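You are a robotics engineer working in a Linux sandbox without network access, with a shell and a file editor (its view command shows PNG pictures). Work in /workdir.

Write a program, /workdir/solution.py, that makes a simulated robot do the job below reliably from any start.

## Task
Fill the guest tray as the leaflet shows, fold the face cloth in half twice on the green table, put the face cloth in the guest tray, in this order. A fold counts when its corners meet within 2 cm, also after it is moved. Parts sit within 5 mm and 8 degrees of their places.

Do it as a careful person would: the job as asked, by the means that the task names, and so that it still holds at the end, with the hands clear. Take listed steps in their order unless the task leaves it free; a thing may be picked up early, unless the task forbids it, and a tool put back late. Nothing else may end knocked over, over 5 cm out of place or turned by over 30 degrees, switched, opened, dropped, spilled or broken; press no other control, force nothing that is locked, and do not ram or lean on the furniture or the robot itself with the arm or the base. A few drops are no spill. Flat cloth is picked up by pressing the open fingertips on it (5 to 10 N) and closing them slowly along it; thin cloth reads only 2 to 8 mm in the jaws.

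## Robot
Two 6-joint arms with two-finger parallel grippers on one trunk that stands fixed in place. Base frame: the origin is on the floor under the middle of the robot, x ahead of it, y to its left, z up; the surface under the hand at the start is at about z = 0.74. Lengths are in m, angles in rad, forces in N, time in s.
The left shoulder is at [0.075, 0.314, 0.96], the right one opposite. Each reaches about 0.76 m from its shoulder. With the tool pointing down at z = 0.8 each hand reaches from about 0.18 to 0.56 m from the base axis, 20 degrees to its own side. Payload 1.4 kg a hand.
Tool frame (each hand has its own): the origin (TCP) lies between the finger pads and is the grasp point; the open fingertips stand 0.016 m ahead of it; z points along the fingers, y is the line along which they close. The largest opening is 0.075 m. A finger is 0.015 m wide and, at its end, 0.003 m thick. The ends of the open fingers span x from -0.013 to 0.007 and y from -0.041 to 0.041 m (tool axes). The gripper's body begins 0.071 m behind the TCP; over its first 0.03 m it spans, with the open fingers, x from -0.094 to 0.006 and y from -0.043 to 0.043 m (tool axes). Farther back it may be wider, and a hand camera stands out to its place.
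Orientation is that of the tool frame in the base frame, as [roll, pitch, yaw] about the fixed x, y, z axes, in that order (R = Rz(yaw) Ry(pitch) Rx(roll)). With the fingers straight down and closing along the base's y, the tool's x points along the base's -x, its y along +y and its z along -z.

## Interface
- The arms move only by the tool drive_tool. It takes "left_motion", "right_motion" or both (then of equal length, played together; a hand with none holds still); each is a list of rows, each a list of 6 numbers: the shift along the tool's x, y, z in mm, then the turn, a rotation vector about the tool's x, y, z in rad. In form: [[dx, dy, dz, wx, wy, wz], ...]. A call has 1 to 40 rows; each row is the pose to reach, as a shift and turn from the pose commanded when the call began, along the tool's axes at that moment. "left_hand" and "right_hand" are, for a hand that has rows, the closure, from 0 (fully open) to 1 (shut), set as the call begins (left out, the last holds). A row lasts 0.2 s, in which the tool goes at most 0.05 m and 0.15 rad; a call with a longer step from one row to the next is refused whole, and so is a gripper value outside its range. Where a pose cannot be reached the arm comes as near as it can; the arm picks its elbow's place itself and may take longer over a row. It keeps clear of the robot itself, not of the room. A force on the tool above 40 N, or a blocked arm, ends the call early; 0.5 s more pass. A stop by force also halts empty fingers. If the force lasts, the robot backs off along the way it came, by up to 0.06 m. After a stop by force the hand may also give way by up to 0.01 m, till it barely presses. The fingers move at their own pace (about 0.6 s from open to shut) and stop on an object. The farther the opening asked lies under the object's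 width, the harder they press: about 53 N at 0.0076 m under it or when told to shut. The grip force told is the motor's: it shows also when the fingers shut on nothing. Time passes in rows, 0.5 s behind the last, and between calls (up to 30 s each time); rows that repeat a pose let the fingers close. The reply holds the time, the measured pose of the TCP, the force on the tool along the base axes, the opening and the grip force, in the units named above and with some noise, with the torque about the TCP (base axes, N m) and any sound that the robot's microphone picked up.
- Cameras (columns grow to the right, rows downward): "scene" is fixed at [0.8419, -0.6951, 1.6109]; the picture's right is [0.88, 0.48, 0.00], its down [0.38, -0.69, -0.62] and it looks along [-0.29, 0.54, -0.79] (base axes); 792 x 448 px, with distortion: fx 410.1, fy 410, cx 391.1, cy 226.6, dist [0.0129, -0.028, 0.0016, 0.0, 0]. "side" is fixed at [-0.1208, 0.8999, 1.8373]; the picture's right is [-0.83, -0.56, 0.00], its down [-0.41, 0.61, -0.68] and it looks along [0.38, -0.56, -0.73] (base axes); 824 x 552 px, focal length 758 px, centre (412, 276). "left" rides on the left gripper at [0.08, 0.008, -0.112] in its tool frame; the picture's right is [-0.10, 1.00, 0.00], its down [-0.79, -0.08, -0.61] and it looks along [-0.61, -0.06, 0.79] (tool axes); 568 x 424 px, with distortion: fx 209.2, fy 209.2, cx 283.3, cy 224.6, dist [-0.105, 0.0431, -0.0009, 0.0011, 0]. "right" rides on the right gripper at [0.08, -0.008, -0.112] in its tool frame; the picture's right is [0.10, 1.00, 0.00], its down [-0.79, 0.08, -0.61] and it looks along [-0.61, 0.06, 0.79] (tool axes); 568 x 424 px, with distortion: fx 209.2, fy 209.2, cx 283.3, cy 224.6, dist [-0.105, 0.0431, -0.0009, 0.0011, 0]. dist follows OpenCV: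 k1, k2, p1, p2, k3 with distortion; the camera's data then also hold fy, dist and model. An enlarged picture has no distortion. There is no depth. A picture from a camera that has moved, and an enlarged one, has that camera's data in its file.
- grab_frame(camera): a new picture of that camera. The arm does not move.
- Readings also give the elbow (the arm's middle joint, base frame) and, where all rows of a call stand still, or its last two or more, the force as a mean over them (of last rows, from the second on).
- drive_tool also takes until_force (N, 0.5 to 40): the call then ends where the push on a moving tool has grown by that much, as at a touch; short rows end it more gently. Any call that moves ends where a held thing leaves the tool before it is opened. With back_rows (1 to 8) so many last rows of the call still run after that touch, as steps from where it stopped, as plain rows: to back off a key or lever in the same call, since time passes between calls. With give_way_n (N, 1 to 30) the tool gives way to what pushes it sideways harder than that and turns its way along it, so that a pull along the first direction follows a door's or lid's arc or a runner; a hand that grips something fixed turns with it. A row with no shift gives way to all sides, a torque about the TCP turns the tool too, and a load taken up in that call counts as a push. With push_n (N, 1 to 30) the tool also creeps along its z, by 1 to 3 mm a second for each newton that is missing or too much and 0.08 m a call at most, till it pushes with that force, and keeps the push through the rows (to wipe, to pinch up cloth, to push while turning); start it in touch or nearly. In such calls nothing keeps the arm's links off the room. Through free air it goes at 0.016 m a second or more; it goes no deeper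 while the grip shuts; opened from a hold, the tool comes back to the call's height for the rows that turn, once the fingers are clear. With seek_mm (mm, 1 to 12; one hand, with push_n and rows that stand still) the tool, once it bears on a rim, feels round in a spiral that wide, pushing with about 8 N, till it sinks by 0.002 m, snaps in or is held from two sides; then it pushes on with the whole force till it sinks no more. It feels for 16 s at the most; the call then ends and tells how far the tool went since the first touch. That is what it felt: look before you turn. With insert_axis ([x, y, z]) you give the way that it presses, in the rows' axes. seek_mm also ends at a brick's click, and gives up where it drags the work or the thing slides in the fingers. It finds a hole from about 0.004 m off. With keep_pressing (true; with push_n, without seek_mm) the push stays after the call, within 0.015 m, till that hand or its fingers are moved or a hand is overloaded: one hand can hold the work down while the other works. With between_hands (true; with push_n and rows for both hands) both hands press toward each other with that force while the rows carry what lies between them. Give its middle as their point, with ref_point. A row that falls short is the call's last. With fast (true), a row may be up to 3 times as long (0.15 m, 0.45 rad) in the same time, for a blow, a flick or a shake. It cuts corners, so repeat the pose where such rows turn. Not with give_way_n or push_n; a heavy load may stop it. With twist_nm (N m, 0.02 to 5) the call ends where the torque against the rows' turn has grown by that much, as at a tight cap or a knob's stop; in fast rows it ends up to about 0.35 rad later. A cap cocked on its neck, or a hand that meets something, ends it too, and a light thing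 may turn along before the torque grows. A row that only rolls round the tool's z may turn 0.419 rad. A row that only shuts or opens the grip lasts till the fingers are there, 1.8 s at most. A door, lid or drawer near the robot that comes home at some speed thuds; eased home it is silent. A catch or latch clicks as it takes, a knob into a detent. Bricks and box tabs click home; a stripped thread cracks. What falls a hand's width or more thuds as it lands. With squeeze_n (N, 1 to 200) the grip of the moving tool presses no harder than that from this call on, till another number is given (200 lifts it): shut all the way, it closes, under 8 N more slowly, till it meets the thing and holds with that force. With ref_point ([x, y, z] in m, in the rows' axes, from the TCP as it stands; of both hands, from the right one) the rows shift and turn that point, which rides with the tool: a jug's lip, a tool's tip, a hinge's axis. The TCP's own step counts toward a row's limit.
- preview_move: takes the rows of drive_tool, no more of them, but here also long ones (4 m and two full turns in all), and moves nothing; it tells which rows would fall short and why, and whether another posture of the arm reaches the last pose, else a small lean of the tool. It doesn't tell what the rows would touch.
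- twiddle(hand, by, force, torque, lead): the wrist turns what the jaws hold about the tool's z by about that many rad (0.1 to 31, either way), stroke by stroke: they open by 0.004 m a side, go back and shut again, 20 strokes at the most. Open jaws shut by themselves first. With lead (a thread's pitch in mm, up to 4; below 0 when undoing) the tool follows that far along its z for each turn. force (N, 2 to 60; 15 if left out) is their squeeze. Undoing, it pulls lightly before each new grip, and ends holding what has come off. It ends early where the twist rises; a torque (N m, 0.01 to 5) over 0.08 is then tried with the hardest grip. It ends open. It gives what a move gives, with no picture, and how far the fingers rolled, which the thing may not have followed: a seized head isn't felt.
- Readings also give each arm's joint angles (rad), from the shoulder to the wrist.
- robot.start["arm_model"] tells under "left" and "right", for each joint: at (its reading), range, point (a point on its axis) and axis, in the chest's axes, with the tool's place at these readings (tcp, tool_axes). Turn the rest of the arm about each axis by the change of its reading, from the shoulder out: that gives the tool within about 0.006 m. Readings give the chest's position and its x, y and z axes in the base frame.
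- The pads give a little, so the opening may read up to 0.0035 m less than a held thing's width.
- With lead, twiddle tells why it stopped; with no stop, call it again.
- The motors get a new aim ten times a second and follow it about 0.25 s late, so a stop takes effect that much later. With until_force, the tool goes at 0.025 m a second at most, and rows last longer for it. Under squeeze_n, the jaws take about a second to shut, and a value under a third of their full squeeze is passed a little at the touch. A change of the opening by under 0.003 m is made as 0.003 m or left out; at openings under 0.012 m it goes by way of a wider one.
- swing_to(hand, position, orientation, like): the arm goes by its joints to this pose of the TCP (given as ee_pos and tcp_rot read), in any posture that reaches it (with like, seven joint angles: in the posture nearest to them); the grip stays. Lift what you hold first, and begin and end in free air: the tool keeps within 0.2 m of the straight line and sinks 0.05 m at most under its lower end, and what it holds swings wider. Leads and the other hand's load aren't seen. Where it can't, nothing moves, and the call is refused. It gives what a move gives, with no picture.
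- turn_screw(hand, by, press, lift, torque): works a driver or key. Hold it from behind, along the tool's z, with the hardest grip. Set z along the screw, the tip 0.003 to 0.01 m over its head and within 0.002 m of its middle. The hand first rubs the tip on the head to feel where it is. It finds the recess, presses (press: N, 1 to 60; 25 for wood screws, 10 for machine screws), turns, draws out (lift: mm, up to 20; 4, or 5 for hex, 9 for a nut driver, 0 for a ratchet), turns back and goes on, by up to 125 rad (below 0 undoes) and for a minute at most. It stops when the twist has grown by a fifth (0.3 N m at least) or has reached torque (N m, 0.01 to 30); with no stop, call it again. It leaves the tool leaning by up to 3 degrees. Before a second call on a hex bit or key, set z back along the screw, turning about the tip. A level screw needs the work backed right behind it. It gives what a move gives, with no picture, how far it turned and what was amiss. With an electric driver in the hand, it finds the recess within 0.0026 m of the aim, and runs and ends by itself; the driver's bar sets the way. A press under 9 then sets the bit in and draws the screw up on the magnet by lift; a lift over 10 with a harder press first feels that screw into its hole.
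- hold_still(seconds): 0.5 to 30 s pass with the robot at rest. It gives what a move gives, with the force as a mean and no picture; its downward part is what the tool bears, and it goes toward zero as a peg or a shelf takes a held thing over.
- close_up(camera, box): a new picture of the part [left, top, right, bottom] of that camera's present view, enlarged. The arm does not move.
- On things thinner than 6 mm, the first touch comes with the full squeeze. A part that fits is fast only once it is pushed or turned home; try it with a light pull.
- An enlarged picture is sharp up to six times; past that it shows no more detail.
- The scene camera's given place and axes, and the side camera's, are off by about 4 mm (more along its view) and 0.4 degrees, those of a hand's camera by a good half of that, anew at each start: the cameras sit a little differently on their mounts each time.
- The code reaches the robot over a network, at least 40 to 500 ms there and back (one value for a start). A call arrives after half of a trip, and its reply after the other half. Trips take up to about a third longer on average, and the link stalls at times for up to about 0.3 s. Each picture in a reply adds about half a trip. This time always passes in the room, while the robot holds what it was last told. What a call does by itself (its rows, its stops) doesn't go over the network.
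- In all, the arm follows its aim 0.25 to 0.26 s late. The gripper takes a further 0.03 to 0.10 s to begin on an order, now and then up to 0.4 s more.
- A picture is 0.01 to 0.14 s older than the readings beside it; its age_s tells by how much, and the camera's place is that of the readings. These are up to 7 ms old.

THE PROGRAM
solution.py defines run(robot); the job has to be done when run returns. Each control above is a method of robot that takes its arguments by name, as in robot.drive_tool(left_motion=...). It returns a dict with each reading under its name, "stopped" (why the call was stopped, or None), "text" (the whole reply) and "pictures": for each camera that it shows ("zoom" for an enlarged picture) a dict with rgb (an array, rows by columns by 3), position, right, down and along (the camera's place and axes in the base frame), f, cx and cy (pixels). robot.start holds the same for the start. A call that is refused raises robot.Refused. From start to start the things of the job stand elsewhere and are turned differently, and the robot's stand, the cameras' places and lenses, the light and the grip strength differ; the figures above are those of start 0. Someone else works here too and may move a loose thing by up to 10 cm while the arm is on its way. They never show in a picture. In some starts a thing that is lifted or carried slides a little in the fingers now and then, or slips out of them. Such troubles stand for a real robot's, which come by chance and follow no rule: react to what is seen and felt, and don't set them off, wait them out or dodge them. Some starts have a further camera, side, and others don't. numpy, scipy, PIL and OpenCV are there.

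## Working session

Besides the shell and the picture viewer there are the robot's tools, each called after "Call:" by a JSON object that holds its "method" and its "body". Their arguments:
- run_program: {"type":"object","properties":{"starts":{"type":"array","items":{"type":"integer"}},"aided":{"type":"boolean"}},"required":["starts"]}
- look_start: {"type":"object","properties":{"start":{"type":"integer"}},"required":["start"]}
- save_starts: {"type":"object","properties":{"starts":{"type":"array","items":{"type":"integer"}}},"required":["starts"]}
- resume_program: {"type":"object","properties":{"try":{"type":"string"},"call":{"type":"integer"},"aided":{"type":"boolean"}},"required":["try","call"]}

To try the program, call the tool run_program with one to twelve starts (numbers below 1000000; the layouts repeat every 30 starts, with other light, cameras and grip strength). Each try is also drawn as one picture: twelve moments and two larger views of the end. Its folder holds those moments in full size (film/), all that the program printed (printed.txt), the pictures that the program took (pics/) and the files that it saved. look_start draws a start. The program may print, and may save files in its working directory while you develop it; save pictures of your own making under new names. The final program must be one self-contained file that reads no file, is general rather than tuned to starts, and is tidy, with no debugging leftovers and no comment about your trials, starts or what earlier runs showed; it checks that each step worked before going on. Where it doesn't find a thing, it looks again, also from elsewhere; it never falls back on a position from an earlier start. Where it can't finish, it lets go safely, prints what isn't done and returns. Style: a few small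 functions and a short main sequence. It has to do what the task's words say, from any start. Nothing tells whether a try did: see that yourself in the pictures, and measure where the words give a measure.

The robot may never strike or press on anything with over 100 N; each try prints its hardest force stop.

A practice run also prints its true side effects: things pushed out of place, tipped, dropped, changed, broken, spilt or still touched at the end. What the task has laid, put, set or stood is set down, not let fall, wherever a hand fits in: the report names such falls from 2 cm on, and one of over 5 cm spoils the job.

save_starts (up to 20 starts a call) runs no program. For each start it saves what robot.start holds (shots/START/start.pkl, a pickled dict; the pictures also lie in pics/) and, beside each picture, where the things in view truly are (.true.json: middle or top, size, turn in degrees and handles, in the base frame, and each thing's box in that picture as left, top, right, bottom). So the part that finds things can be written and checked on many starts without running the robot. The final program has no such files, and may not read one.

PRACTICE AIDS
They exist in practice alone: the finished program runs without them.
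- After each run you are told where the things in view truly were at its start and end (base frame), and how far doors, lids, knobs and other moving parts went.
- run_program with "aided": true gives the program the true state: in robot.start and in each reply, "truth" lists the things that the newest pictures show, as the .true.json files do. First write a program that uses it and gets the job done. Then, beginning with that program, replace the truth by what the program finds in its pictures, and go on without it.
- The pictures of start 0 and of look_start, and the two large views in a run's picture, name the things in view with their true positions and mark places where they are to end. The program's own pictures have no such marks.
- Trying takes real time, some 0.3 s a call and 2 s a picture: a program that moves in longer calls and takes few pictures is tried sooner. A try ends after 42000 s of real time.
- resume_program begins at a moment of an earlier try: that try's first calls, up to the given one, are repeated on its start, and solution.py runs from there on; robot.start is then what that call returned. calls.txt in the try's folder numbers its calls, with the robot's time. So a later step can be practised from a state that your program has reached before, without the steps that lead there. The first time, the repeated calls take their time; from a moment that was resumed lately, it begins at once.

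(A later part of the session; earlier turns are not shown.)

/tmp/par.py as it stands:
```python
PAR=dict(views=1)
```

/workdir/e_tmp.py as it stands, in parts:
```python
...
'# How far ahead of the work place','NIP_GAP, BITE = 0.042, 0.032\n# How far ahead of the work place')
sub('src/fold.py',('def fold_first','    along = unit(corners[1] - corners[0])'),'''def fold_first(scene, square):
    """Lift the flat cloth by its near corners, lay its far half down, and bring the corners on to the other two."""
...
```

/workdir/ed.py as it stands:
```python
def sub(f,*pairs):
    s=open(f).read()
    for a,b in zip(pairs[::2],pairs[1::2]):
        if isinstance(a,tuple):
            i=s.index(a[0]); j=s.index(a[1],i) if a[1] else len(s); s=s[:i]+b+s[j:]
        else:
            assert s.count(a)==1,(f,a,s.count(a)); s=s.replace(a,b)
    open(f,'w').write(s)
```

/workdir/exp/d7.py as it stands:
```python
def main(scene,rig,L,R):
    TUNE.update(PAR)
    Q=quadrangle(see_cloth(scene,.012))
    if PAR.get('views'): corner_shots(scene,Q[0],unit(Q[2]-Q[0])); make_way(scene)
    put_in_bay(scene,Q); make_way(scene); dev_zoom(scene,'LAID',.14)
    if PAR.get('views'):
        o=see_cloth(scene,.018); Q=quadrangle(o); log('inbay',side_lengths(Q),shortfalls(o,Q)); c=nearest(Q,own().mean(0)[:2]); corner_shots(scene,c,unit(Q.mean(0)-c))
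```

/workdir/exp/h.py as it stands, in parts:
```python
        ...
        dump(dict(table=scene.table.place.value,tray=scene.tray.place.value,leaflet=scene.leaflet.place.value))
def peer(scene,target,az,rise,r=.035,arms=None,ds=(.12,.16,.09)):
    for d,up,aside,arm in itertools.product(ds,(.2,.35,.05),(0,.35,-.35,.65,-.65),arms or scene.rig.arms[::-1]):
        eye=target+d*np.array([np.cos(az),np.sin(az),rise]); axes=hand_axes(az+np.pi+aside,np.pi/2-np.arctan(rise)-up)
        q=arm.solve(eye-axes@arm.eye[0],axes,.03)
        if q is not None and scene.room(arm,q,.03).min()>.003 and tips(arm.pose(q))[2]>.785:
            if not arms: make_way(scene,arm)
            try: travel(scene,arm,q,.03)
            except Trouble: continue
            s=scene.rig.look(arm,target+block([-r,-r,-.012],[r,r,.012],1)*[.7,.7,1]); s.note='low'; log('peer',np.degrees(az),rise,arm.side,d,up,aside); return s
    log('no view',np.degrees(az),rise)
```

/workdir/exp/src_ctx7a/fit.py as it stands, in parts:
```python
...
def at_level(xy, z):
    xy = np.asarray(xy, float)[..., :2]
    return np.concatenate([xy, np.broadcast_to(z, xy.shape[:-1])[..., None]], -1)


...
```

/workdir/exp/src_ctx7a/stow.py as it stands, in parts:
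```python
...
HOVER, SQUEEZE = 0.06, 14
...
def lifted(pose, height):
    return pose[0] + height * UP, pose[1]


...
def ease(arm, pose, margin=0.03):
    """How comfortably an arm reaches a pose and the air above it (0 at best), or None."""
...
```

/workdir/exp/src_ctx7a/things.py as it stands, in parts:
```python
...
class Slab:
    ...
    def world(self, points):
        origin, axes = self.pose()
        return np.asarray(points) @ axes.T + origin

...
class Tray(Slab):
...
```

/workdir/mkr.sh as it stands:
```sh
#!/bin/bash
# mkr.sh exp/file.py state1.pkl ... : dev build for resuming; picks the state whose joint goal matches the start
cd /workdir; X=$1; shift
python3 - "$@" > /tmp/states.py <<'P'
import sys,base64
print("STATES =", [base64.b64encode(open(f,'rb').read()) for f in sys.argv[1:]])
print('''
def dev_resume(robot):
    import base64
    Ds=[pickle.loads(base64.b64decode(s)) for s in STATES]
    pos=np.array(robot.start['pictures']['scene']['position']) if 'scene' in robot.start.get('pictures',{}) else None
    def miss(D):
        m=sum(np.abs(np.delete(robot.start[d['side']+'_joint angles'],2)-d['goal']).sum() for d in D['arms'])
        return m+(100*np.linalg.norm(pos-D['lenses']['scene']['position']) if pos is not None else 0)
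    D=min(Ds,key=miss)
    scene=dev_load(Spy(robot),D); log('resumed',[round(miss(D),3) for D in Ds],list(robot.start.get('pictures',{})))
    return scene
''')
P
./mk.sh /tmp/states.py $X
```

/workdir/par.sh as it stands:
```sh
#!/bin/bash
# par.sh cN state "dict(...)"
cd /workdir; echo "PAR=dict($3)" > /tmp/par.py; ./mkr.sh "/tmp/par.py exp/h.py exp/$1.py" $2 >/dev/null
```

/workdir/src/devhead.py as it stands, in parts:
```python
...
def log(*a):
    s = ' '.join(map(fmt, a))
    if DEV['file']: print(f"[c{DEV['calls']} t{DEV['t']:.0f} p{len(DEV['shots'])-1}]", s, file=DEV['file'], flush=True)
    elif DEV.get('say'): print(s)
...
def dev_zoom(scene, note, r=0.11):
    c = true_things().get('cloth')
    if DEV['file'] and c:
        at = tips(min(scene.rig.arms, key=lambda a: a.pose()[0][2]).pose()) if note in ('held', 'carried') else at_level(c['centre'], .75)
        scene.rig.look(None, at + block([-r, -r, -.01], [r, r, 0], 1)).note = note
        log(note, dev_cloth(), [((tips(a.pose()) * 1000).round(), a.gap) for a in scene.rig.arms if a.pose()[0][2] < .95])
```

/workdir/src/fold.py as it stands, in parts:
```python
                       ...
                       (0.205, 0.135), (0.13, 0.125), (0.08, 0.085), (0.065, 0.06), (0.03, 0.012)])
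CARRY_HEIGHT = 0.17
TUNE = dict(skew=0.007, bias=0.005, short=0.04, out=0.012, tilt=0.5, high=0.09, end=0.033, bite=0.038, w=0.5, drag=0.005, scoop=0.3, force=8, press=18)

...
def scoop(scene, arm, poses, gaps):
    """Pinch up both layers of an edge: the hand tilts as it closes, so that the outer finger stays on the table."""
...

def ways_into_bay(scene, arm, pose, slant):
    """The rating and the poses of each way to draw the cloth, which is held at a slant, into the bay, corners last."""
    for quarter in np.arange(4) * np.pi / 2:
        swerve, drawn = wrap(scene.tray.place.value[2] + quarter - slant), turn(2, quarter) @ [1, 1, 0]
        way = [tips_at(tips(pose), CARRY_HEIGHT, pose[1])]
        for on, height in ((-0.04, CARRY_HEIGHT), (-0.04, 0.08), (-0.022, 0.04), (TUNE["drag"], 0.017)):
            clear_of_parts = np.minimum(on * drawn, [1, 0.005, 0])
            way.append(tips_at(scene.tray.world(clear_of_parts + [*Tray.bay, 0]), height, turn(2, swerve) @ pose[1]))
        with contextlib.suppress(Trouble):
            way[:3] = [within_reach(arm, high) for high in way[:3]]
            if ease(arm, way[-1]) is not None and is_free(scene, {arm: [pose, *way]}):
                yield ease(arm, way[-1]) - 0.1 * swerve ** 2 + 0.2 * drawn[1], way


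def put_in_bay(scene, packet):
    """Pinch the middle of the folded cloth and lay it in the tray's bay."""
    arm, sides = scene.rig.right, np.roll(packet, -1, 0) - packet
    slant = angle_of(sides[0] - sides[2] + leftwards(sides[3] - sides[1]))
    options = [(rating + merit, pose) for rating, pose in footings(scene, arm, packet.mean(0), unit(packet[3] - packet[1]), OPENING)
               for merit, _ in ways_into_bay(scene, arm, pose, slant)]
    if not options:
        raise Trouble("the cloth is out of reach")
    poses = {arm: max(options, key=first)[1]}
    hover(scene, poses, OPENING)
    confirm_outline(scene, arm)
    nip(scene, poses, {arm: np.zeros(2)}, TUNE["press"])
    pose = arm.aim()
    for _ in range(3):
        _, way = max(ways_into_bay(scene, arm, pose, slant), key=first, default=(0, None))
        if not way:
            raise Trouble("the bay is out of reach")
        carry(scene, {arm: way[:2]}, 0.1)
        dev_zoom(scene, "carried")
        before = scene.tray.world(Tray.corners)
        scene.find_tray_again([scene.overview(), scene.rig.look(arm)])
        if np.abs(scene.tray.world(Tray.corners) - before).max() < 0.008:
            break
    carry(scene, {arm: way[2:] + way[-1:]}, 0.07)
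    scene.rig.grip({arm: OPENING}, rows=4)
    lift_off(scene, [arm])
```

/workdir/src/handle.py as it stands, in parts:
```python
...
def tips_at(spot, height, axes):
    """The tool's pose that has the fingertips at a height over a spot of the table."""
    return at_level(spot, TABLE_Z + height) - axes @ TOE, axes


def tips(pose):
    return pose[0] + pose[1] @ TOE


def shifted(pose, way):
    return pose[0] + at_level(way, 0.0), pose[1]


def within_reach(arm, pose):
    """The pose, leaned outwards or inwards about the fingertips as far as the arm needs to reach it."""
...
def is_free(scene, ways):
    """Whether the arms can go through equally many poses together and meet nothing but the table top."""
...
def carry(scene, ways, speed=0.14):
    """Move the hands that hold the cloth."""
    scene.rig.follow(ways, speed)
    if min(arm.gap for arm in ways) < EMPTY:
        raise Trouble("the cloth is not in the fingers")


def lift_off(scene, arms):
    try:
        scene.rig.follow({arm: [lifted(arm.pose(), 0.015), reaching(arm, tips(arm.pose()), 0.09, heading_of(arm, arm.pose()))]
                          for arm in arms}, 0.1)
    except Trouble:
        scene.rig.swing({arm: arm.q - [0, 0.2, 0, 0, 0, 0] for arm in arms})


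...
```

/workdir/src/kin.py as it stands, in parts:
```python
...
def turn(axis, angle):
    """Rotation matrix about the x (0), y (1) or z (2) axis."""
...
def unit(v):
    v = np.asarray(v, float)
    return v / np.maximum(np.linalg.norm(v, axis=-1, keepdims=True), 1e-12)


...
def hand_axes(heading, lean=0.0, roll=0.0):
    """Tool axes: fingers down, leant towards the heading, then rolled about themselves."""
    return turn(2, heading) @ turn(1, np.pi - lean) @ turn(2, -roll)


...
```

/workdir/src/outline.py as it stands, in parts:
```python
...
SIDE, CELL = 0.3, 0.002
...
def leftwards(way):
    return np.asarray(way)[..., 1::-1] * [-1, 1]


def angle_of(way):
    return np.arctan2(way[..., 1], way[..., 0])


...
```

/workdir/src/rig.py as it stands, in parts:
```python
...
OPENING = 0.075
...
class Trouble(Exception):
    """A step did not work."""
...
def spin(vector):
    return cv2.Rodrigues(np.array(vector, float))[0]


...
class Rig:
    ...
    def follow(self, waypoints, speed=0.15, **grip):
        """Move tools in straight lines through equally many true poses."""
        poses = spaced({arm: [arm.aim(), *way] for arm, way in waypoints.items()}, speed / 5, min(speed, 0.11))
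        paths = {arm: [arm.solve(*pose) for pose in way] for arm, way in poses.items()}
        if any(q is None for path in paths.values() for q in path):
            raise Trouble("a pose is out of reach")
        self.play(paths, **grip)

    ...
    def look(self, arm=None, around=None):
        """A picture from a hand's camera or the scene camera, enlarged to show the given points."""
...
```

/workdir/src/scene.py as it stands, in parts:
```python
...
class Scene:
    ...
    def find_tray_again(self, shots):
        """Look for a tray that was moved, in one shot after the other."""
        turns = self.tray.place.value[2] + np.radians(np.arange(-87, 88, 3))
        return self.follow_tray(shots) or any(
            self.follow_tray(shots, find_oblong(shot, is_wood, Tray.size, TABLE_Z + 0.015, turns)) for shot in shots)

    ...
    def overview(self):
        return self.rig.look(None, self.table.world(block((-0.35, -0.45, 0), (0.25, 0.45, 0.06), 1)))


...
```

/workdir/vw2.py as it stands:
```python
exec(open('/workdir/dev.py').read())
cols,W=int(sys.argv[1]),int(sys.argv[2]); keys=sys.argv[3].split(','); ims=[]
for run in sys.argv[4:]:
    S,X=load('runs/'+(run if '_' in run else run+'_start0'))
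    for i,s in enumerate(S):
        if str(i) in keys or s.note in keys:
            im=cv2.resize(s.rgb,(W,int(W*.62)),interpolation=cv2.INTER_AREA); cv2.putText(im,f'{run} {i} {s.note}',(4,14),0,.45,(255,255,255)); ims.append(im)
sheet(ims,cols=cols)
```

View /workdir/v/s.png

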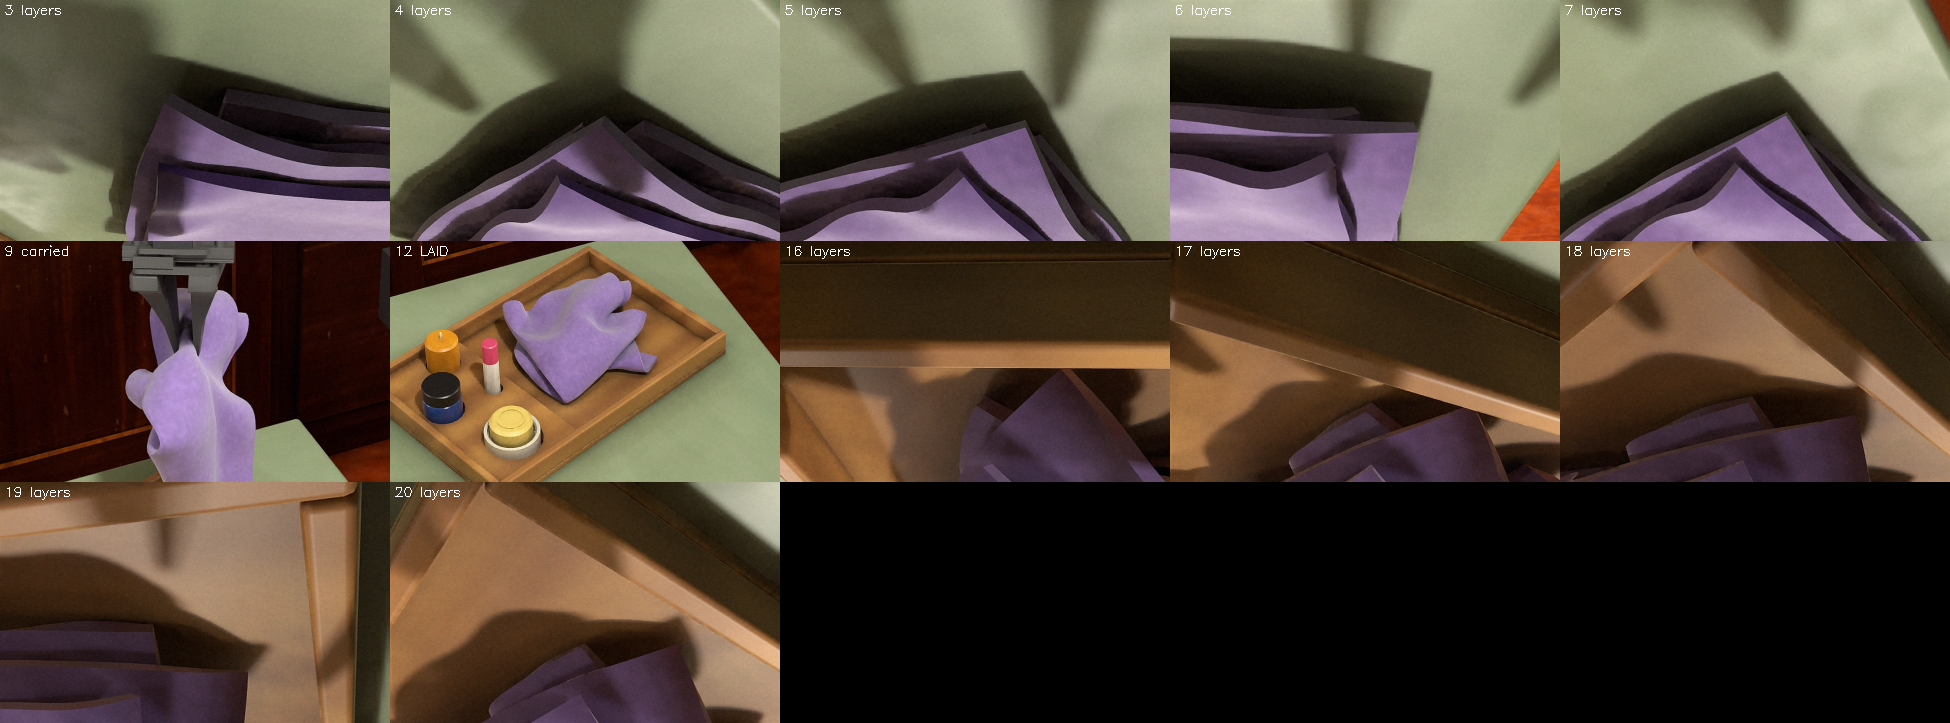

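```bash
cd /workdir && python3 - <<'E'
from ed import sub
sub('exp/h.py',('def peer',None),'')
sub('src/fold.py','packet.mean(0), unit(packet[3] - packet[1]), OPENING)','packet.mean(0) + TUNE["off"] * unit(packet[0] - packet[2]), turn(2, slant + TUNE["ang"])[:2, 0], OPENING)','press=18)','press=12, ang=1.57, off=0)')
E
./par.sh d7 runs/050_start7/packet2.pkl "ang=1.57"
```

```text
(no output)
```

Call:
{"method": "resume_program", "body": {"try": "050_start7", "call": 615, "aided": true}}

```text
start 7: the program ran to its end; ended at 1308 s after 22 calls; force stops 0; side effects: none; picture: runs/054_start7/film.png
truly, at the start (base frame, m): guest tray middle [0.494, -0.202, 0.753], turned -70.0 degrees; round soap dish middle [0.515, 0.358, 0.751], turned 13.0 degrees; round honey soap middle [0.33, 0.288, 0.754], turned -59.0 degrees; hand salve pot middle [0.596, 0.236, 0.761], turned 71.0 degrees; votive candle middle [0.444, 0.223, 0.765], turned 167.0 degrees; lip balm tube middle [0.38, 0.367, 0.773], turned -87.0 degrees; face cloth middle [0.545, 0.084, 0.763], its own corners [[0.569, 0.08, 0.743], [0.575, -0.022, 0.749], [0.522, 0.102, 0.8], [0.602, 0.194, 0.743]], 23% lying open; green table top [0.61, 0.05, 0.74], turned -90.0 degrees; guest tray top [0.445, -0.22, 0.746], turned -70.0 degrees
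truly, at the end (base frame, m): guest tray middle [0.494, -0.202, 0.753], turned -70.0 degrees; round soap dish middle [0.569, -0.111, 0.757], turned -57.0 degrees; round honey soap middle [0.569, -0.113, 0.766], turned -127.0 degrees; hand salve pot middle [0.618, -0.178, 0.767], turned -48.0 degrees; votive candle middle [0.596, -0.242, 0.771], turned -35.0 degrees; lip balm tube middle [0.562, -0.187, 0.779], turned 64.0 degrees; face cloth middle [0.446, -0.241, 0.764], its own corners [[0.387, -0.293, 0.749], [0.413, -0.321, 0.749], [0.406, -0.326, 0.753], [0.426, -0.321, 0.76]], 22% lying open; green table top [0.61, 0.05, 0.74], turned -90.0 degrees; guest tray top [0.445, -0.22, 0.746], turned -70.0 degrees
```

```bash
cd /workdir && ./par.sh d7 runs/050_start7/packet2.pkl "ang=.785,off=.015"
```

```text
(no output)
```

Call:
{"method": "resume_program", "body": {"try": "050_start7", "call": 615, "aided": true}}

```text
start 7: the program ran to its end; ended at 1310 s after 22 calls; force stops 0; side effects: none; picture: runs/055_start7/film.png
truly, at the start (base frame, m): guest tray middle [0.494, -0.202, 0.753], turned -70.0 degrees; round soap dish middle [0.515, 0.358, 0.751], turned 13.0 degrees; round honey soap middle [0.33, 0.288, 0.754], turned -59.0 degrees; hand salve pot middle [0.596, 0.236, 0.761], turned 71.0 degrees; votive candle middle [0.444, 0.223, 0.765], turned 167.0 degrees; lip balm tube middle [0.38, 0.367, 0.773], turned -87.0 degrees; face cloth middle [0.545, 0.084, 0.763], its own corners [[0.569, 0.08, 0.743], [0.575, -0.022, 0.749], [0.522, 0.102, 0.8], [0.602, 0.194, 0.743]], 23% lying open; green table top [0.61, 0.05, 0.74], turned -90.0 degrees; guest tray top [0.445, -0.22, 0.746], turned -70.0 degrees
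truly, at the end (base frame, m): guest tray middle [0.494, -0.202, 0.753], turned -70.0 degrees; round soap dish middle [0.569, -0.111, 0.757], turned -57.0 degrees; round honey soap middle [0.569, -0.113, 0.766], turned -127.0 degrees; hand salve pot middle [0.618, -0.178, 0.767], turned -48.0 degrees; votive candle middle [0.596, -0.242, 0.771], turned -35.0 degrees; lip balm tube middle [0.562, -0.187, 0.779], turned 64.0 degrees; face cloth middle [0.441, -0.234, 0.767], its own corners [[0.364, -0.305, 0.783], [0.441, -0.269, 0.753], [0.436, -0.297, 0.754], [0.439, -0.294, 0.776]], 25% lying open; green table top [0.61, 0.05, 0.74], turned -90.0 degrees; guest tray top [0.445, -0.22, 0.746], turned -70.0 degrees
```

```bash
cd /workdir; grep -hE "peer|pressed|shut|carried|LAID|inbay|rror|Troub|STOP" runs/05[45]_start7/log.txt | cut -c14-150; python3 vw2.py 4 400 carried,LAID 054_start7 055_start7
```

```text
3] pressed [[[367.2349, 56.0444, 12.7861], [1.3523, -0.0751, 0.4686], [-0.4, -2.5, 12.4]]]
3] shut [[19.7, [0.7051, -0.6469, -0.4066]]]
4] carried [[[359, -302, 109], [374, -307, 106], [363, -320, 116], [385, -325, 126]], 0.14] [[[420.0, -272.0, 911.0], 0.0174]]
7] LAID [[[387, -293, 9], [413, -321, 9], [406, -326, 13], [426, -321, 20]], 0.22] []
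3] pressed [[[357.5498, 44.3635, 12.6377], [1.3683, -1.1792, -0.2987], [-1.1, -1.3, 13.6]]]
3] shut [[13.0, [0.6322, -1.8847, -0.2598]]]
4] carried [[[340, -322, 22], [433, -278, 100], [426, -284, 100], [425, -297, 125]], 0.18] [[[420.0, -273.0, 911.0], 0.0122]]
7] LAID [[[364, -305, 43], [441, -269, 13], [436, -297, 14], [439, -294, 36]], 0.25] []
```

View /workdir/v/s.png

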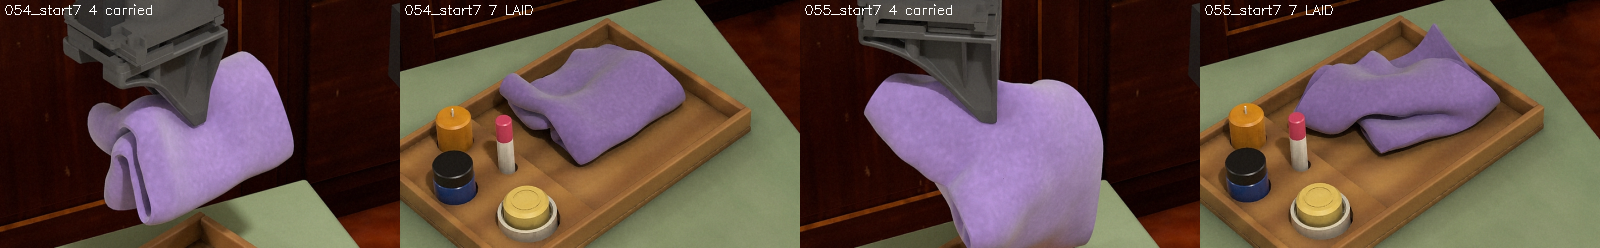

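```bash
cd /workdir
python3 - <<'E'
from ed import sub
sub('src/fold.py',('def ways_into_bay',None),'''def tilted_way(stages, along, side, lean):
    """The tool's poses for stages of spot, height and tilt, with the fingers closing along a direction."""
    across = leftwards(along)
    return [tips_at(spot, height, spin(at_level(across, 0.0) * tilt) @ hand_axes(angle_of(side * across), lean))
            for spot, height, tilt in stages]


def ways_into_bay(scene, arm, pose, side, lean):
    """The rating and the poses of each way to lay the cloth, which hangs from its open edge, into the bay."""
    middle = scene.tray.world([*Tray.bay, 0])[:2]
    for quarter in np.arange(4) * np.pi / 2:
        along = turn(2, scene.tray.place.value[2] + quarter)[:2, 0]
        end = middle + (TUNE["grab"] - SIDE / 4 - TUNE["drag"]) * along
        way = [tips_at(tips(pose) + 0.03 * unit(pose[1][:, 1] * [side, side, 0]) * -1, height, pose[1]) for height in (0.09, CARRY_HEIGHT)]
        way += tilted_way([(end + back * along, height, tilt) for back, height, tilt in TUNE["lay"]], along, side, lean)
        with contextlib.suppress(Trouble):
            way[:4] = [within_reach(arm, high) for high in way[:4]]
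            if ease(arm, way[-1]) is not None and is_free(scene, {arm: [pose, *way]}):
                yield ease(arm, way[-1]) + 0.2 * way[-1][1][:, 1] @ pose[1][:, 1] - 0.2 * np.sin(quarter), way, along


def put_in_bay(scene, packet):
    """Pinch the open edge of the folded cloth and lay it in the tray's bay."""
    arm, gaps = scene.rig.right, (OPENING, 0.058, 0.042, 0.028, 0.0)
    along = unit(packet[2:].mean(0) - packet[:2].mean(0))
    held = [1 - TUNE["w2"], TUNE["w2"]] @ packet[:2] + TUNE["grab"] * along
    stages = [(held - along * max(gap, 0.018) * np.cos(tilt) / 2, 0.007, -tilt) for gap, tilt in zip(gaps, TUNE["tilts"])]
    options = []
    for side, lean in itertools.product((1, -1), (0.05, -0.2, 0.28, -0.42, 0.5)):
        poses = tilted_way(stages, along, side, lean)
        if is_free(scene, {arm: [lifted(poses[0], HOVER), *poses]}):
            options += [(rating - lean ** 2, poses, side, lean) for rating, _, _ in ways_into_bay(scene, arm, poses[-1], side, lean)]
    if not options:
        raise Trouble("the cloth is out of reach")
    _, poses, side, lean = max(options, key=first)
    log("grab", side, lean)
    scoop(scene, arm, poses, gaps)
    dev_zoom(scene, "held")
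    pose = poses[-1]
    for _ in range(3):
        _, way, along = max(ways_into_bay(scene, arm, pose, side, lean), key=first, default=[None] * 3)
        if not way:
            raise Trouble("the bay is out of reach")
        carry(scene, {arm: way[:3]}, 0.1)
        dev_zoom(scene, "carried", 0.15)
        before = scene.tray.world(Tray.corners)
        scene.find_tray_again([scene.overview(), scene.rig.look(arm)])
        if np.abs(scene.tray.world(Tray.corners) - before).max() < 0.008:
            break
    carry(scene, {arm: way[3:] + way[-1:]}, 0.07)
    dev_zoom(scene, "held")
    for gap in (0.035, 0.055, OPENING):
        scene.rig.follow({arm: [shifted(way[-1], -along * (gap - 0.015) / 2)] * 2}, gaps={arm: gap})
    lift_off(scene, [arm])
''','press=12, ang=1.57, off=0)','''grab=0.06, w2=0.45,
            tilts=(0.19, 0.24, 0.33, 0.5, 0.6), lay=((0.075, 0.21, -0.3), (0.075, 0.12, -0.3), (0.055, 0.08, -0.3), (0.025, 0.045, -0.25), (0, 0.022, -0.2)))''','CARRY_HEIGHT = 0.17','CARRY_HEIGHT = 0.21')
E
./par.sh d7 runs/050_start7/packet2.pkl ""
```

```text
(no output)
```

Call:
{"method": "resume_program", "body": {"try": "050_start7", "call": 615, "aided": true}}

```text
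start 7: the program ran to its end; ended at 1309 s after 28 calls; force stops 0; side effects: none; picture: runs/056_start7/film.png
truly, at the start (base frame, m): guest tray middle [0.494, -0.202, 0.753], turned -70.0 degrees; round soap dish middle [0.515, 0.358, 0.751], turned 13.0 degrees; round honey soap middle [0.33, 0.288, 0.754], turned -59.0 degrees; hand salve pot middle [0.596, 0.236, 0.761], turned 71.0 degrees; votive candle middle [0.444, 0.223, 0.765], turned 167.0 degrees; lip balm tube middle [0.38, 0.367, 0.773], turned -87.0 degrees; face cloth middle [0.545, 0.084, 0.763], its own corners [[0.569, 0.08, 0.743], [0.575, -0.022, 0.749], [0.522, 0.102, 0.8], [0.602, 0.194, 0.743]], 23% lying open; green table top [0.61, 0.05, 0.74], turned -90.0 degrees; guest tray top [0.445, -0.22, 0.746], turned -70.0 degrees
truly, at the end (base frame, m): guest tray middle [0.494, -0.202, 0.753], turned -70.0 degrees; round soap dish middle [0.569, -0.111, 0.757], turned -57.0 degrees; round honey soap middle [0.569, -0.113, 0.766], turned -127.0 degrees; hand salve pot middle [0.618, -0.178, 0.767], turned -48.0 degrees; votive candle middle [0.596, -0.243, 0.771], turned -35.0 degrees; lip balm tube middle [0.562, -0.187, 0.779], turned 64.0 degrees; face cloth middle [0.449, -0.217, 0.758], its own corners [[0.408, -0.303, 0.749], [0.43, -0.308, 0.749], [0.413, -0.311, 0.756], [0.428, -0.304, 0.766]], 26% lying open; green table top [0.61, 0.05, 0.74], turned -90.0 degrees; guest tray top [0.445, -0.22, 0.746], turned -70.0 degrees
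```

```bash
cd /workdir && grep -hE "grab|pressed|scoop|held|carried|LAID|inbay|rror|Troub|STOP" runs/056_start7/log.txt | cut -c14-150; python3 vw2.py 4 480 held,carried,LAID 056_start7
```

```text
2] grab -1 0.05
3] pressed [[[363.9579, 3.1976, 8.3517], [0.2277, -2.6674, 0.6006], [-0.7, -0.5, 9.3]]]
3] scoop 56.3 [-0.0347, -8.5839, 1.1721]
3] scoop 40.9 [-0.8984, -11.7137, 0.5442]
3] scoop 27.0 [1.1357, -15.4602, 1.2025]
3] scoop 16.8 [2.7213, -9.903, -0.3081]
4] held [[[317, -14, 10], [329, -16, 8], [319, -21, 26], [333, 10, 70]], 0.23] [[[364.0, 23.0, 747.0], 0.0168]]
5] carried [[[379, -209, 210], [390, -207, 207], [377, -210, 224], [380, -191, 257]], 0.1] []
8] held [[[411, -278, 33], [420, -275, 28], [408, -277, 47], [414, -227, 86]], 0.2] [[[452.0, -237.0, 768.0], 0.0128]]
9] LAID [[[408, -303, 9], [430, -308, 9], [413, -311, 16], [428, -304, 26]], 0.26] []
```

View /workdir/v/s.png

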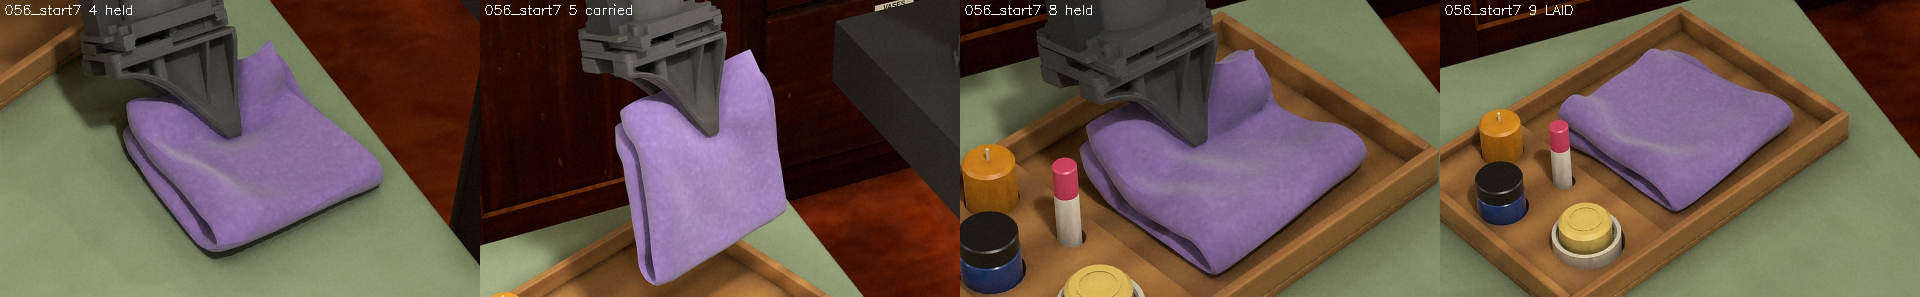

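```bash
cd /workdir; ./par.sh d7 runs/050_start7/packet2.pkl "w2=.28"
```

```text
(no output)
```

Call:
{"method": "resume_program", "body": {"try": "050_start7", "call": 615, "aided": true}}

```text
start 7: the program ran to its end; ended at 1309 s after 28 calls; force stops 0; side effects: none; picture: runs/057_start7/film.png
truly, at the start (base frame, m): guest tray middle [0.494, -0.202, 0.753], turned -70.0 degrees; round soap dish middle [0.515, 0.358, 0.751], turned 13.0 degrees; round honey soap middle [0.33, 0.288, 0.754], turned -59.0 degrees; hand salve pot middle [0.596, 0.236, 0.761], turned 71.0 degrees; votive candle middle [0.444, 0.223, 0.765], turned 167.0 degrees; lip balm tube middle [0.38, 0.367, 0.773], turned -87.0 degrees; face cloth middle [0.545, 0.084, 0.763], its own corners [[0.569, 0.08, 0.743], [0.575, -0.022, 0.749], [0.522, 0.102, 0.8], [0.602, 0.194, 0.743]], 23% lying open; green table top [0.61, 0.05, 0.74], turned -90.0 degrees; guest tray top [0.445, -0.22, 0.746], turned -70.0 degrees
truly, at the end (base frame, m): guest tray middle [0.494, -0.202, 0.753], turned -70.0 degrees; round soap dish middle [0.569, -0.111, 0.757], turned -57.0 degrees; round honey soap middle [0.569, -0.113, 0.766], turned -127.0 degrees; hand salve pot middle [0.618, -0.178, 0.767], turned -48.0 degrees; votive candle middle [0.596, -0.243, 0.771], turned -35.0 degrees; lip balm tube middle [0.562, -0.187, 0.779], turned 64.0 degrees; face cloth middle [0.465, -0.204, 0.758], its own corners [[0.428, -0.291, 0.749], [0.446, -0.295, 0.751], [0.436, -0.299, 0.759], [0.453, -0.29, 0.765]], 26% lying open; green table top [0.61, 0.05, 0.74], turned -90.0 degrees; guest tray top [0.445, -0.22, 0.746], turned -70.0 degrees
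```

```bash
cd /workdir && grep -hE "grab|pressed|scoop|held|carried|LAID|inbay|rror|Troub|STOP" runs/057_start7/log.txt | cut -c14-150; python3 vw2.py 4 400 held,carried,LAID 057_start7
```

```text
2] grab -1 0.05
3] pressed [[[339.1186, 0.4327, 6.8739], [-0.4974, -2.7845, 1.8322], [-0.4, -0.3, 10.3]]]
3] scoop 56.5 [-0.1573, -8.5592, 0.9502]
3] scoop 40.9 [-0.8052, -10.9901, 0.9968]
3] scoop 27.0 [0.2311, -14.728, 0.5178]
3] scoop 15.1 [2.4887, -8.7319, -0.7453]
4] held [[[311, 4, 3], [319, 4, 4], [310, -5, 16], [326, -10, 40]], 0.23] [[[339.0, 21.0, 746.0], 0.0151]]
5] carried [[[398, -193, 207], [407, -190, 211], [400, -200, 223], [412, -193, 250]], 0.12] []
8] held [[[426, -260, 24], [435, -256, 29], [428, -265, 42], [440, -254, 67]], 0.22] [[[449.0, -237.0, 766.0], 0.0125]]
9] LAID [[[428, -291, 9], [446, -295, 11], [436, -299, 19], [453, -290, 25]], 0.26] []
```

View /workdir/v/s.png

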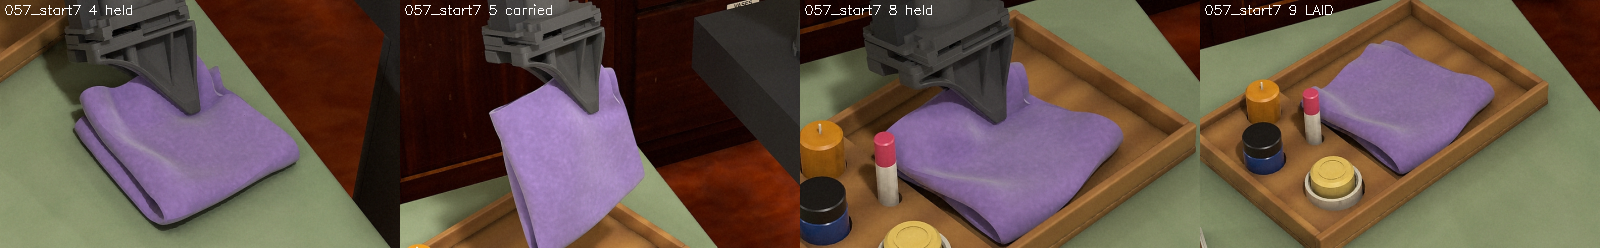

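```bash
cd /workdir; sed -n 1,24p src/stow.py; sed -n 47,400p src/stow.py
```

```text
# ----------------------------------------------------------- filling the tray

STANDING = [np.eye(3)]
LYING = [turn(2, angle) @ turn(1, np.pi / 2) for angle in np.radians(np.arange(0, 360, 20))]
HOVER, SQUEEZE = 0.06, 14
LEANS = (0.05, -0.1, 0.2, -0.25, 0.35, 0.5, -0.45, 0.62, 0.72, 0.8, 0.86, 0.92)


def lifted(pose, height):
    return pose[0] + height * UP, pose[1]


def hold_at(part, lean):
    """The tool's pose in the part's frame for a grip with this lean."""
    axes = hand_axes(0, lean)
    return part.grip * UP - axes @ [-0.002, 0, TIP - (part.bite if part.stands() else 0.45 * part.radius)], axes


def jaws(part, spare):
    return min(2 * (part.radius + spare), OPENING)


    for rating, pose in rated:
        if rating > best[0]:
            best = max(best, (rating - crowding(scene, arm, pose, part, gap), pose), key=first)
    return best


def release_point(scene, part):
    """The lowest that a part's foot goes into its seat with the fingertips still over the rim."""
    seat, depth = scene.seat(part)
    return seat + max(depth + 0.009 - part.grip, 0) * UP


def seating(scene, arm, part, hold):
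    """The best approach to the part's seat; only a fairly upright hand sees into it."""
    if not -0.35 < np.arctan2(hold[1][0, 2], -hold[1][2, 2]) < 0.6:
        return -np.inf, None
    return best_approach(scene, arm, part, hold, release_point(scene, part), jaws(part, 0.005))


def seatings(scene, part):
    """The rating of each arm and lean that can seat the part."""
    ratings = {(arm, lean): seating(scene, arm, part, hold_at(part, lean))[0] - 4 * (lean - 0.05) ** 2
               for arm in scene.rig.arms for lean in LEANS}
    return {key: rating for key, rating in ratings.items() if rating > -np.inf}


def plan_pick(scene, part):
    """The arm and the tool's pose to pick a part, if possible so that it can go straight to its seat."""
    onward = seatings(scene, part)
    by_relay = max(onward.values(), default=0) - 1.0
    options = []
    for arm, lean in itertools.product(scene.rig.arms, LEANS + (-0.62, -0.75)):
        rating, pose = best_approach(scene, arm, part, hold_at(part, lean), part.pose()[0], jaws(part, 0.009), part.pose()[1])
        options.append((rating - lean ** 2 + max(onward.get((arm, lean), by_relay), by_relay), arm, pose))
    rating, arm, pose = max(options, key=first)
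    log("pick", part.name, arm.side, rating, by_relay)
    return arm, pose


def plan_relay(scene, arm, part):
    """The tool's pose to stand a held part where it can be taken anew for its seat."""
    onward = seatings(scene, part)
    taker = max(onward, key=onward.get)[0] if onward else scene.rig.right
    spots = scene.spots(0.02, 0.04)
    free = np.min(scene.clearances(spots + 0.01 * UP, part)[1:], 0) - part.radius
    free[scene.tray.covers(spots)] = 0
    merit = -3 * ramp(free, 0.05, 0) ** 2 - 100 * (free < 0.015)
    for reacher in (arm, taker):
        merit -= ((np.linalg.norm((spots - reacher.base)[:, :2], axis=1) - 0.38) / 0.15) ** 4
    options = []
    for spot, score in peaks(spots, merit, 8, 0.05):
        rating, pose = best_approach(scene, arm, part, arm.hold, spot, jaws(part, 0.009))
        if pose and score > -100:
            ways = [best_approach(scene, a, part, hold_at(part, lean), spot, jaws(part, 0.009))[0] + onward[a, lean]
                    for a, lean in onward if a is taker]
            options.append((rating + max(ways + [-20]) + 0.2 * score, pose))
    if not options:
        raise Trouble(f"there is no room to stand the {part.name}")
    log("relay", max(options, key=first)[0], max(options, key=first)[1][0])
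    return max(options, key=first)[1]


def hold_of(part, tool):
    """The tool's pose in the frame of a part that its jaws have centred."""
    origin, axes = part.pose()
    pinched, axis = (part.world(part.grip * UP) - tool[0]) @ tool[1] * [1, 0, 1], unit(axes[:, 2] @ tool[1] * [1, 0, 1])
    frame = np.array([np.cross([0, 1, 0], axis), [0, 1, 0], axis])
    return frame @ (part.grip * axis - pinched), frame


def holding(arm):
    """Whether the jaws still stand at the width of their load."""
    if arm.load and not -0.006 < arm.gap - 2 * arm.load.radius < 0.004:
        arm.load = None
    return arm.load is not None


def close_look(scene, arm, *points):
    return scene.rig.look(arm, np.concatenate([point + block([-0.04] * 3, [0.04] * 3, 1) for point in points]))


def pick(scene, arm, part, pose):
    """Look at a part from just above it, grip it and lift it."""
    rig, gap, planned = scene.rig, jaws(part, 0.009), part.pose()[0]
    travel(scene, arm, arm.solve(*lifted(pose, HOVER)), gap)
    part.put(*part.pose(), (0.01, 0.01, 0.005, 0.003, 0.003, 1e-4 if part.stands() else 0.1))
    share = fit_part(part, [close_look(scene, arm, *(part.middle() + at_level(ring(0.012, 6), 0.0)))], 0.005)
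    pose = pose[0] + part.pose()[0] - planned, pose[1]
    log("close", part.name, share, (part.pose()[0] - planned) * 1000, "true", dev_true(part))
    if share < 0.55:
        part.put(*part.frame)
        raise Trouble(f"the {part.name} is not where it was")
    if ease(arm, pose, 0) is None or crowding(scene, arm, lifted(pose, 0.003), part, gap, 0.002) == np.inf:
        raise Trouble(f"there is no room at the {part.name}")
    rig.follow({arm: [lifted(pose, 0.6 * HOVER), lifted(pose, 0.006), lifted(pose, 0.002), pose, pose]}, 0.07)
    rig.settle(arm, pose[0], 0.0025)
    rig.grip({arm: 0.0}, SQUEEZE, 6)
    arm.load, arm.hold = part, hold_of(part, arm.pose())
    log("gripped", arm.gap, arm.hold[0])
    if holding(arm):
        rig.follow({arm: [lifted(pose, 0.01), lifted(pose, HOVER)]}, 0.08)
    if not holding(arm):
        raise Trouble(f"the {part.name} is not in the fingers")


def inspect_load(arm, shot, doubt):
    """Measure how a part sits in the fingers."""
    part = arm.load
    share = measure(part, shot, carried(arm.pose(), arm.hold), doubt)
    log("load", part.name, share, part.place.value * 1000, "true", dev_true(part))
    if share > 0.45:
        arm.hold = hold_of(part, arm.pose())
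    else:
        part.put(*carried(arm.pose(), arm.hold))


def upright_at(arm, foot, tool=None):
    """The tool's pose that has the load upright with its foot at a point."""
    position, axes = tool or arm.pose()
    origin, frame = arm.load.pose()
    righting = spin(np.cross(frame[:, 2], UP))
    return foot + righting @ (position - origin), righting @ axes


def unhand(scene, arm, spare):
    part, arm.load = arm.load, None
    scene.rig.grip({arm: jaws(part, spare)})
    scene.rig.follow({arm: [lifted(arm.aim(), 0.01), lifted(arm.aim(), HOVER)]}, 0.07)


def stand(scene, arm, pose):
    """Stand the load on the table."""
    rig, part, foot = scene.rig, arm.load, carried(pose, arm.hold)[0]
    travel(scene, arm, arm.solve(*lifted(pose, HOVER)))
    inspect_load(arm, close_look(scene, arm, arm.pose()[0]), 0.002)
    pose = upright_at(arm, foot)
    rig.follow({arm: [lifted(pose, height) for height in (0.03, 0.008, 0.004, 0.001, -0.002, -0.003)]}, 0.07)
    log("stood", (arm.pose()[0] - pose[0]) * 1000)
    part.put(foot, np.eye(3))
    unhand(scene, arm, 0.011)


def sight_seat(scene, arm, doubt):
    """Measure the load and its seat in one picture; the tool's pose that has the foot level with the seat's rim."""
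    part = arm.load
    shot = close_look(scene, arm, arm.pose()[0], *(scene.seat(part)[0] + at_level(ring(0.035, 6), 0.0)))
    inspect_load(arm, shot, doubt)
    shot.hide(part.world(part.corners))
    before = shot.pose()
    if not scene.follow_tray([shot]):
        raise Trouble("the tray is not where it was")
    if part.name == "soap":
        log("dish", fit_part(scene.parts[0], [shot], 0.002), scene.parts[0].place.value * 1000)
    seat, depth = scene.seat(part)
    after = shot.pose()
    return upright_at(arm, before[0] + before[1] @ after[1].T @ (seat + depth * UP - after[0]))


def insert(scene, arm, pose):
    """Lower the load into its seat; where it catches on the rim, rub a squat part round, and else try a little aside."""
    rig, part = scene.rig, arm.load
    travel(scene, arm, arm.solve(*lifted(pose, HOVER)))
    rim = sight_seat(scene, arm, 0.002)
    sink = scene.seat(part)[0][2] + scene.seat(part)[1] - release_point(scene, part)[2] + 0.002
    enough = max(0.004, sink - 0.0065)
    for aside in at_level([[0, 0], [0, 0], *-ring(0.0014, 4)], 0.0):
        rig.follow({arm: [lifted(rim, height) for height in (0.02, 0.012, 0.008, 0.007, 0.007, 0.007)]}, 0.06)
        rim = sight_seat(scene, arm, 0.001)
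        foot = rim[0] - rim[1] @ arm.pose()[1].T @ (arm.pose()[0] - part.pose()[0]) + aside
        rig.settle(arm, arm.pose()[0] + 0.9 * (foot - part.pose()[0]), 0.0006, (3, 4), (1, 1, 0))
        above, height = arm.aim(), arm.aim()[0][2] - rim[0][2]
        log("above", (arm.pose()[0] - rim[0]) * 1000, "true offset", dev_offset(scene, part))
        rig.follow({arm: [lifted(above, -height - sink)] * 2}, 0.015)
        log("sunk", (arm.pose()[0] - rim[0]) * 1000, "true offset", dev_offset(scene, part))
        if rim[0][2] - arm.pose()[0][2] < enough and part.height < 3 * part.radius:
            turns = np.linspace(0, 1, 30)
            circles = at_level(np.resize(ring(0.004, 10), (30, 2)) * (0.3 + 0.7 * turns[:, None]), -height - sink)
            rig.follow({arm: [(above[0] + offset, above[1]) for offset in [*circles, circles[0] * UP]]})
            log("rubbed", (arm.pose()[0] - rim[0]) * 1000, "true offset", dev_offset(scene, part))
        if rim[0][2] - arm.pose()[0][2] > enough:
            part.put(scene.seat(part)[0], np.eye(3))
            return unhand(scene, arm, 0.005)
    raise Trouble(f"the {part.name} does not go into its place")


def is_seated(scene, arm, part):
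    """Look whether a part sits level in its seat."""
    shot = close_look(scene, arm, *(part.middle() + at_level(ring(0.03, 6), 0.0)))
    scene.follow_tray([shot])
    seat, depth = scene.seat(part)
    share = measure(part, shot, (seat, np.eye(3)), 0.002, depth)
    log("seated", part.name, share, part.place.value * 1000, "true offset", dev_offset(scene, part))
    return share > 0.5 and np.linalg.norm(part.place.value[:3]) < 0.0048 and np.linalg.norm(part.place.value[3:]) < 0.11


def back_off(scene):
    """After a trouble: let empty fingers open, and raise the hands off the table."""
    scene.rig.rest()
    for arm in scene.rig.arms:
        low = TABLE_Z + 0.09 - arm.aim()[0][2]
        if not holding(arm) and low > 0:
            scene.rig.grip({arm: arm.gap + 0.014})
        if low > 0 and arm.solve(*lifted(arm.aim(), low)) is not None:
            scene.rig.follow({arm: [lifted(arm.aim(), low)]}, 0.07)


def take_stock(scene, shots):
    """Find the tray, the cloth and the loose parts; if need be from all lookouts, and also lying on their sides."""
    found, missing = scene.find_tray_again(shots), scene.update(shots, STANDING)
    if missing or not found:
        shots = look_round(scene, range(len(LOOKOUTS)))
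        found, missing = scene.find_tray_again(shots), scene.update(shots, STANDING + LYING)
    log("stock", found, [part.name for part in missing])
    for part in missing:
        part.frame = None
    if not found:
        raise Trouble("the tray is not found")


def move_on(scene, part):
    """Take a part one step on: into its seat, or to where the hand for that can take it."""
    arm = next((arm for arm in scene.rig.arms if arm.load), None)
    if not arm:
        if not part.frame:
            raise Trouble(f"the {part.name} is not found")
        arm, pose = plan_pick(scene, part)
        if not pose:
            raise Trouble(f"the {part.name} is out of reach")
        make_way(scene, arm)
        pick(scene, arm, part, pose)
    pose = seating(scene, arm, part, arm.hold)[1]
    if not pose:
        return stand(scene, arm, plan_relay(scene, arm, part))
    insert(scene, arm, pose)
    part.stowed = is_seated(scene, arm, part)
    if not part.stowed:
        raise Trouble(f"the {part.name} does not sit in its place")


def stow(scene, part):
    """Put a part in its place, looking round anew after each trouble."""
    troubles = []
    for _ in range(12):
        try:
            move_on(scene, part)
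        except Trouble as trouble:
            log("TROUBLE", trouble)
            troubles.append(trouble)
            back_off(scene)
            take_stock(scene, look_round(scene))
        if part.stowed:
            return
        if len(troubles) > 5:
            raise troubles[-1]
    raise Trouble(f"the {part.name} does not get to its place")


def fill_tray(scene):
    """Put the parts in their places; those that were there already are looked at once more."""
    for part in scene.parts:
        if part.stowed and part.name != "dish":
            ratings = seatings(scene, part)
            arm, lean = max(ratings, key=ratings.get)
            make_way(scene, arm)
            travel(scene, arm, arm.solve(*lifted(seating(scene, arm, part, hold_at(part, lean))[1], HOVER)), OPENING)
            part.stowed = is_seated(scene, arm, part)
        if not part.stowed:
            stow(scene, part)
    make_way(scene)
```

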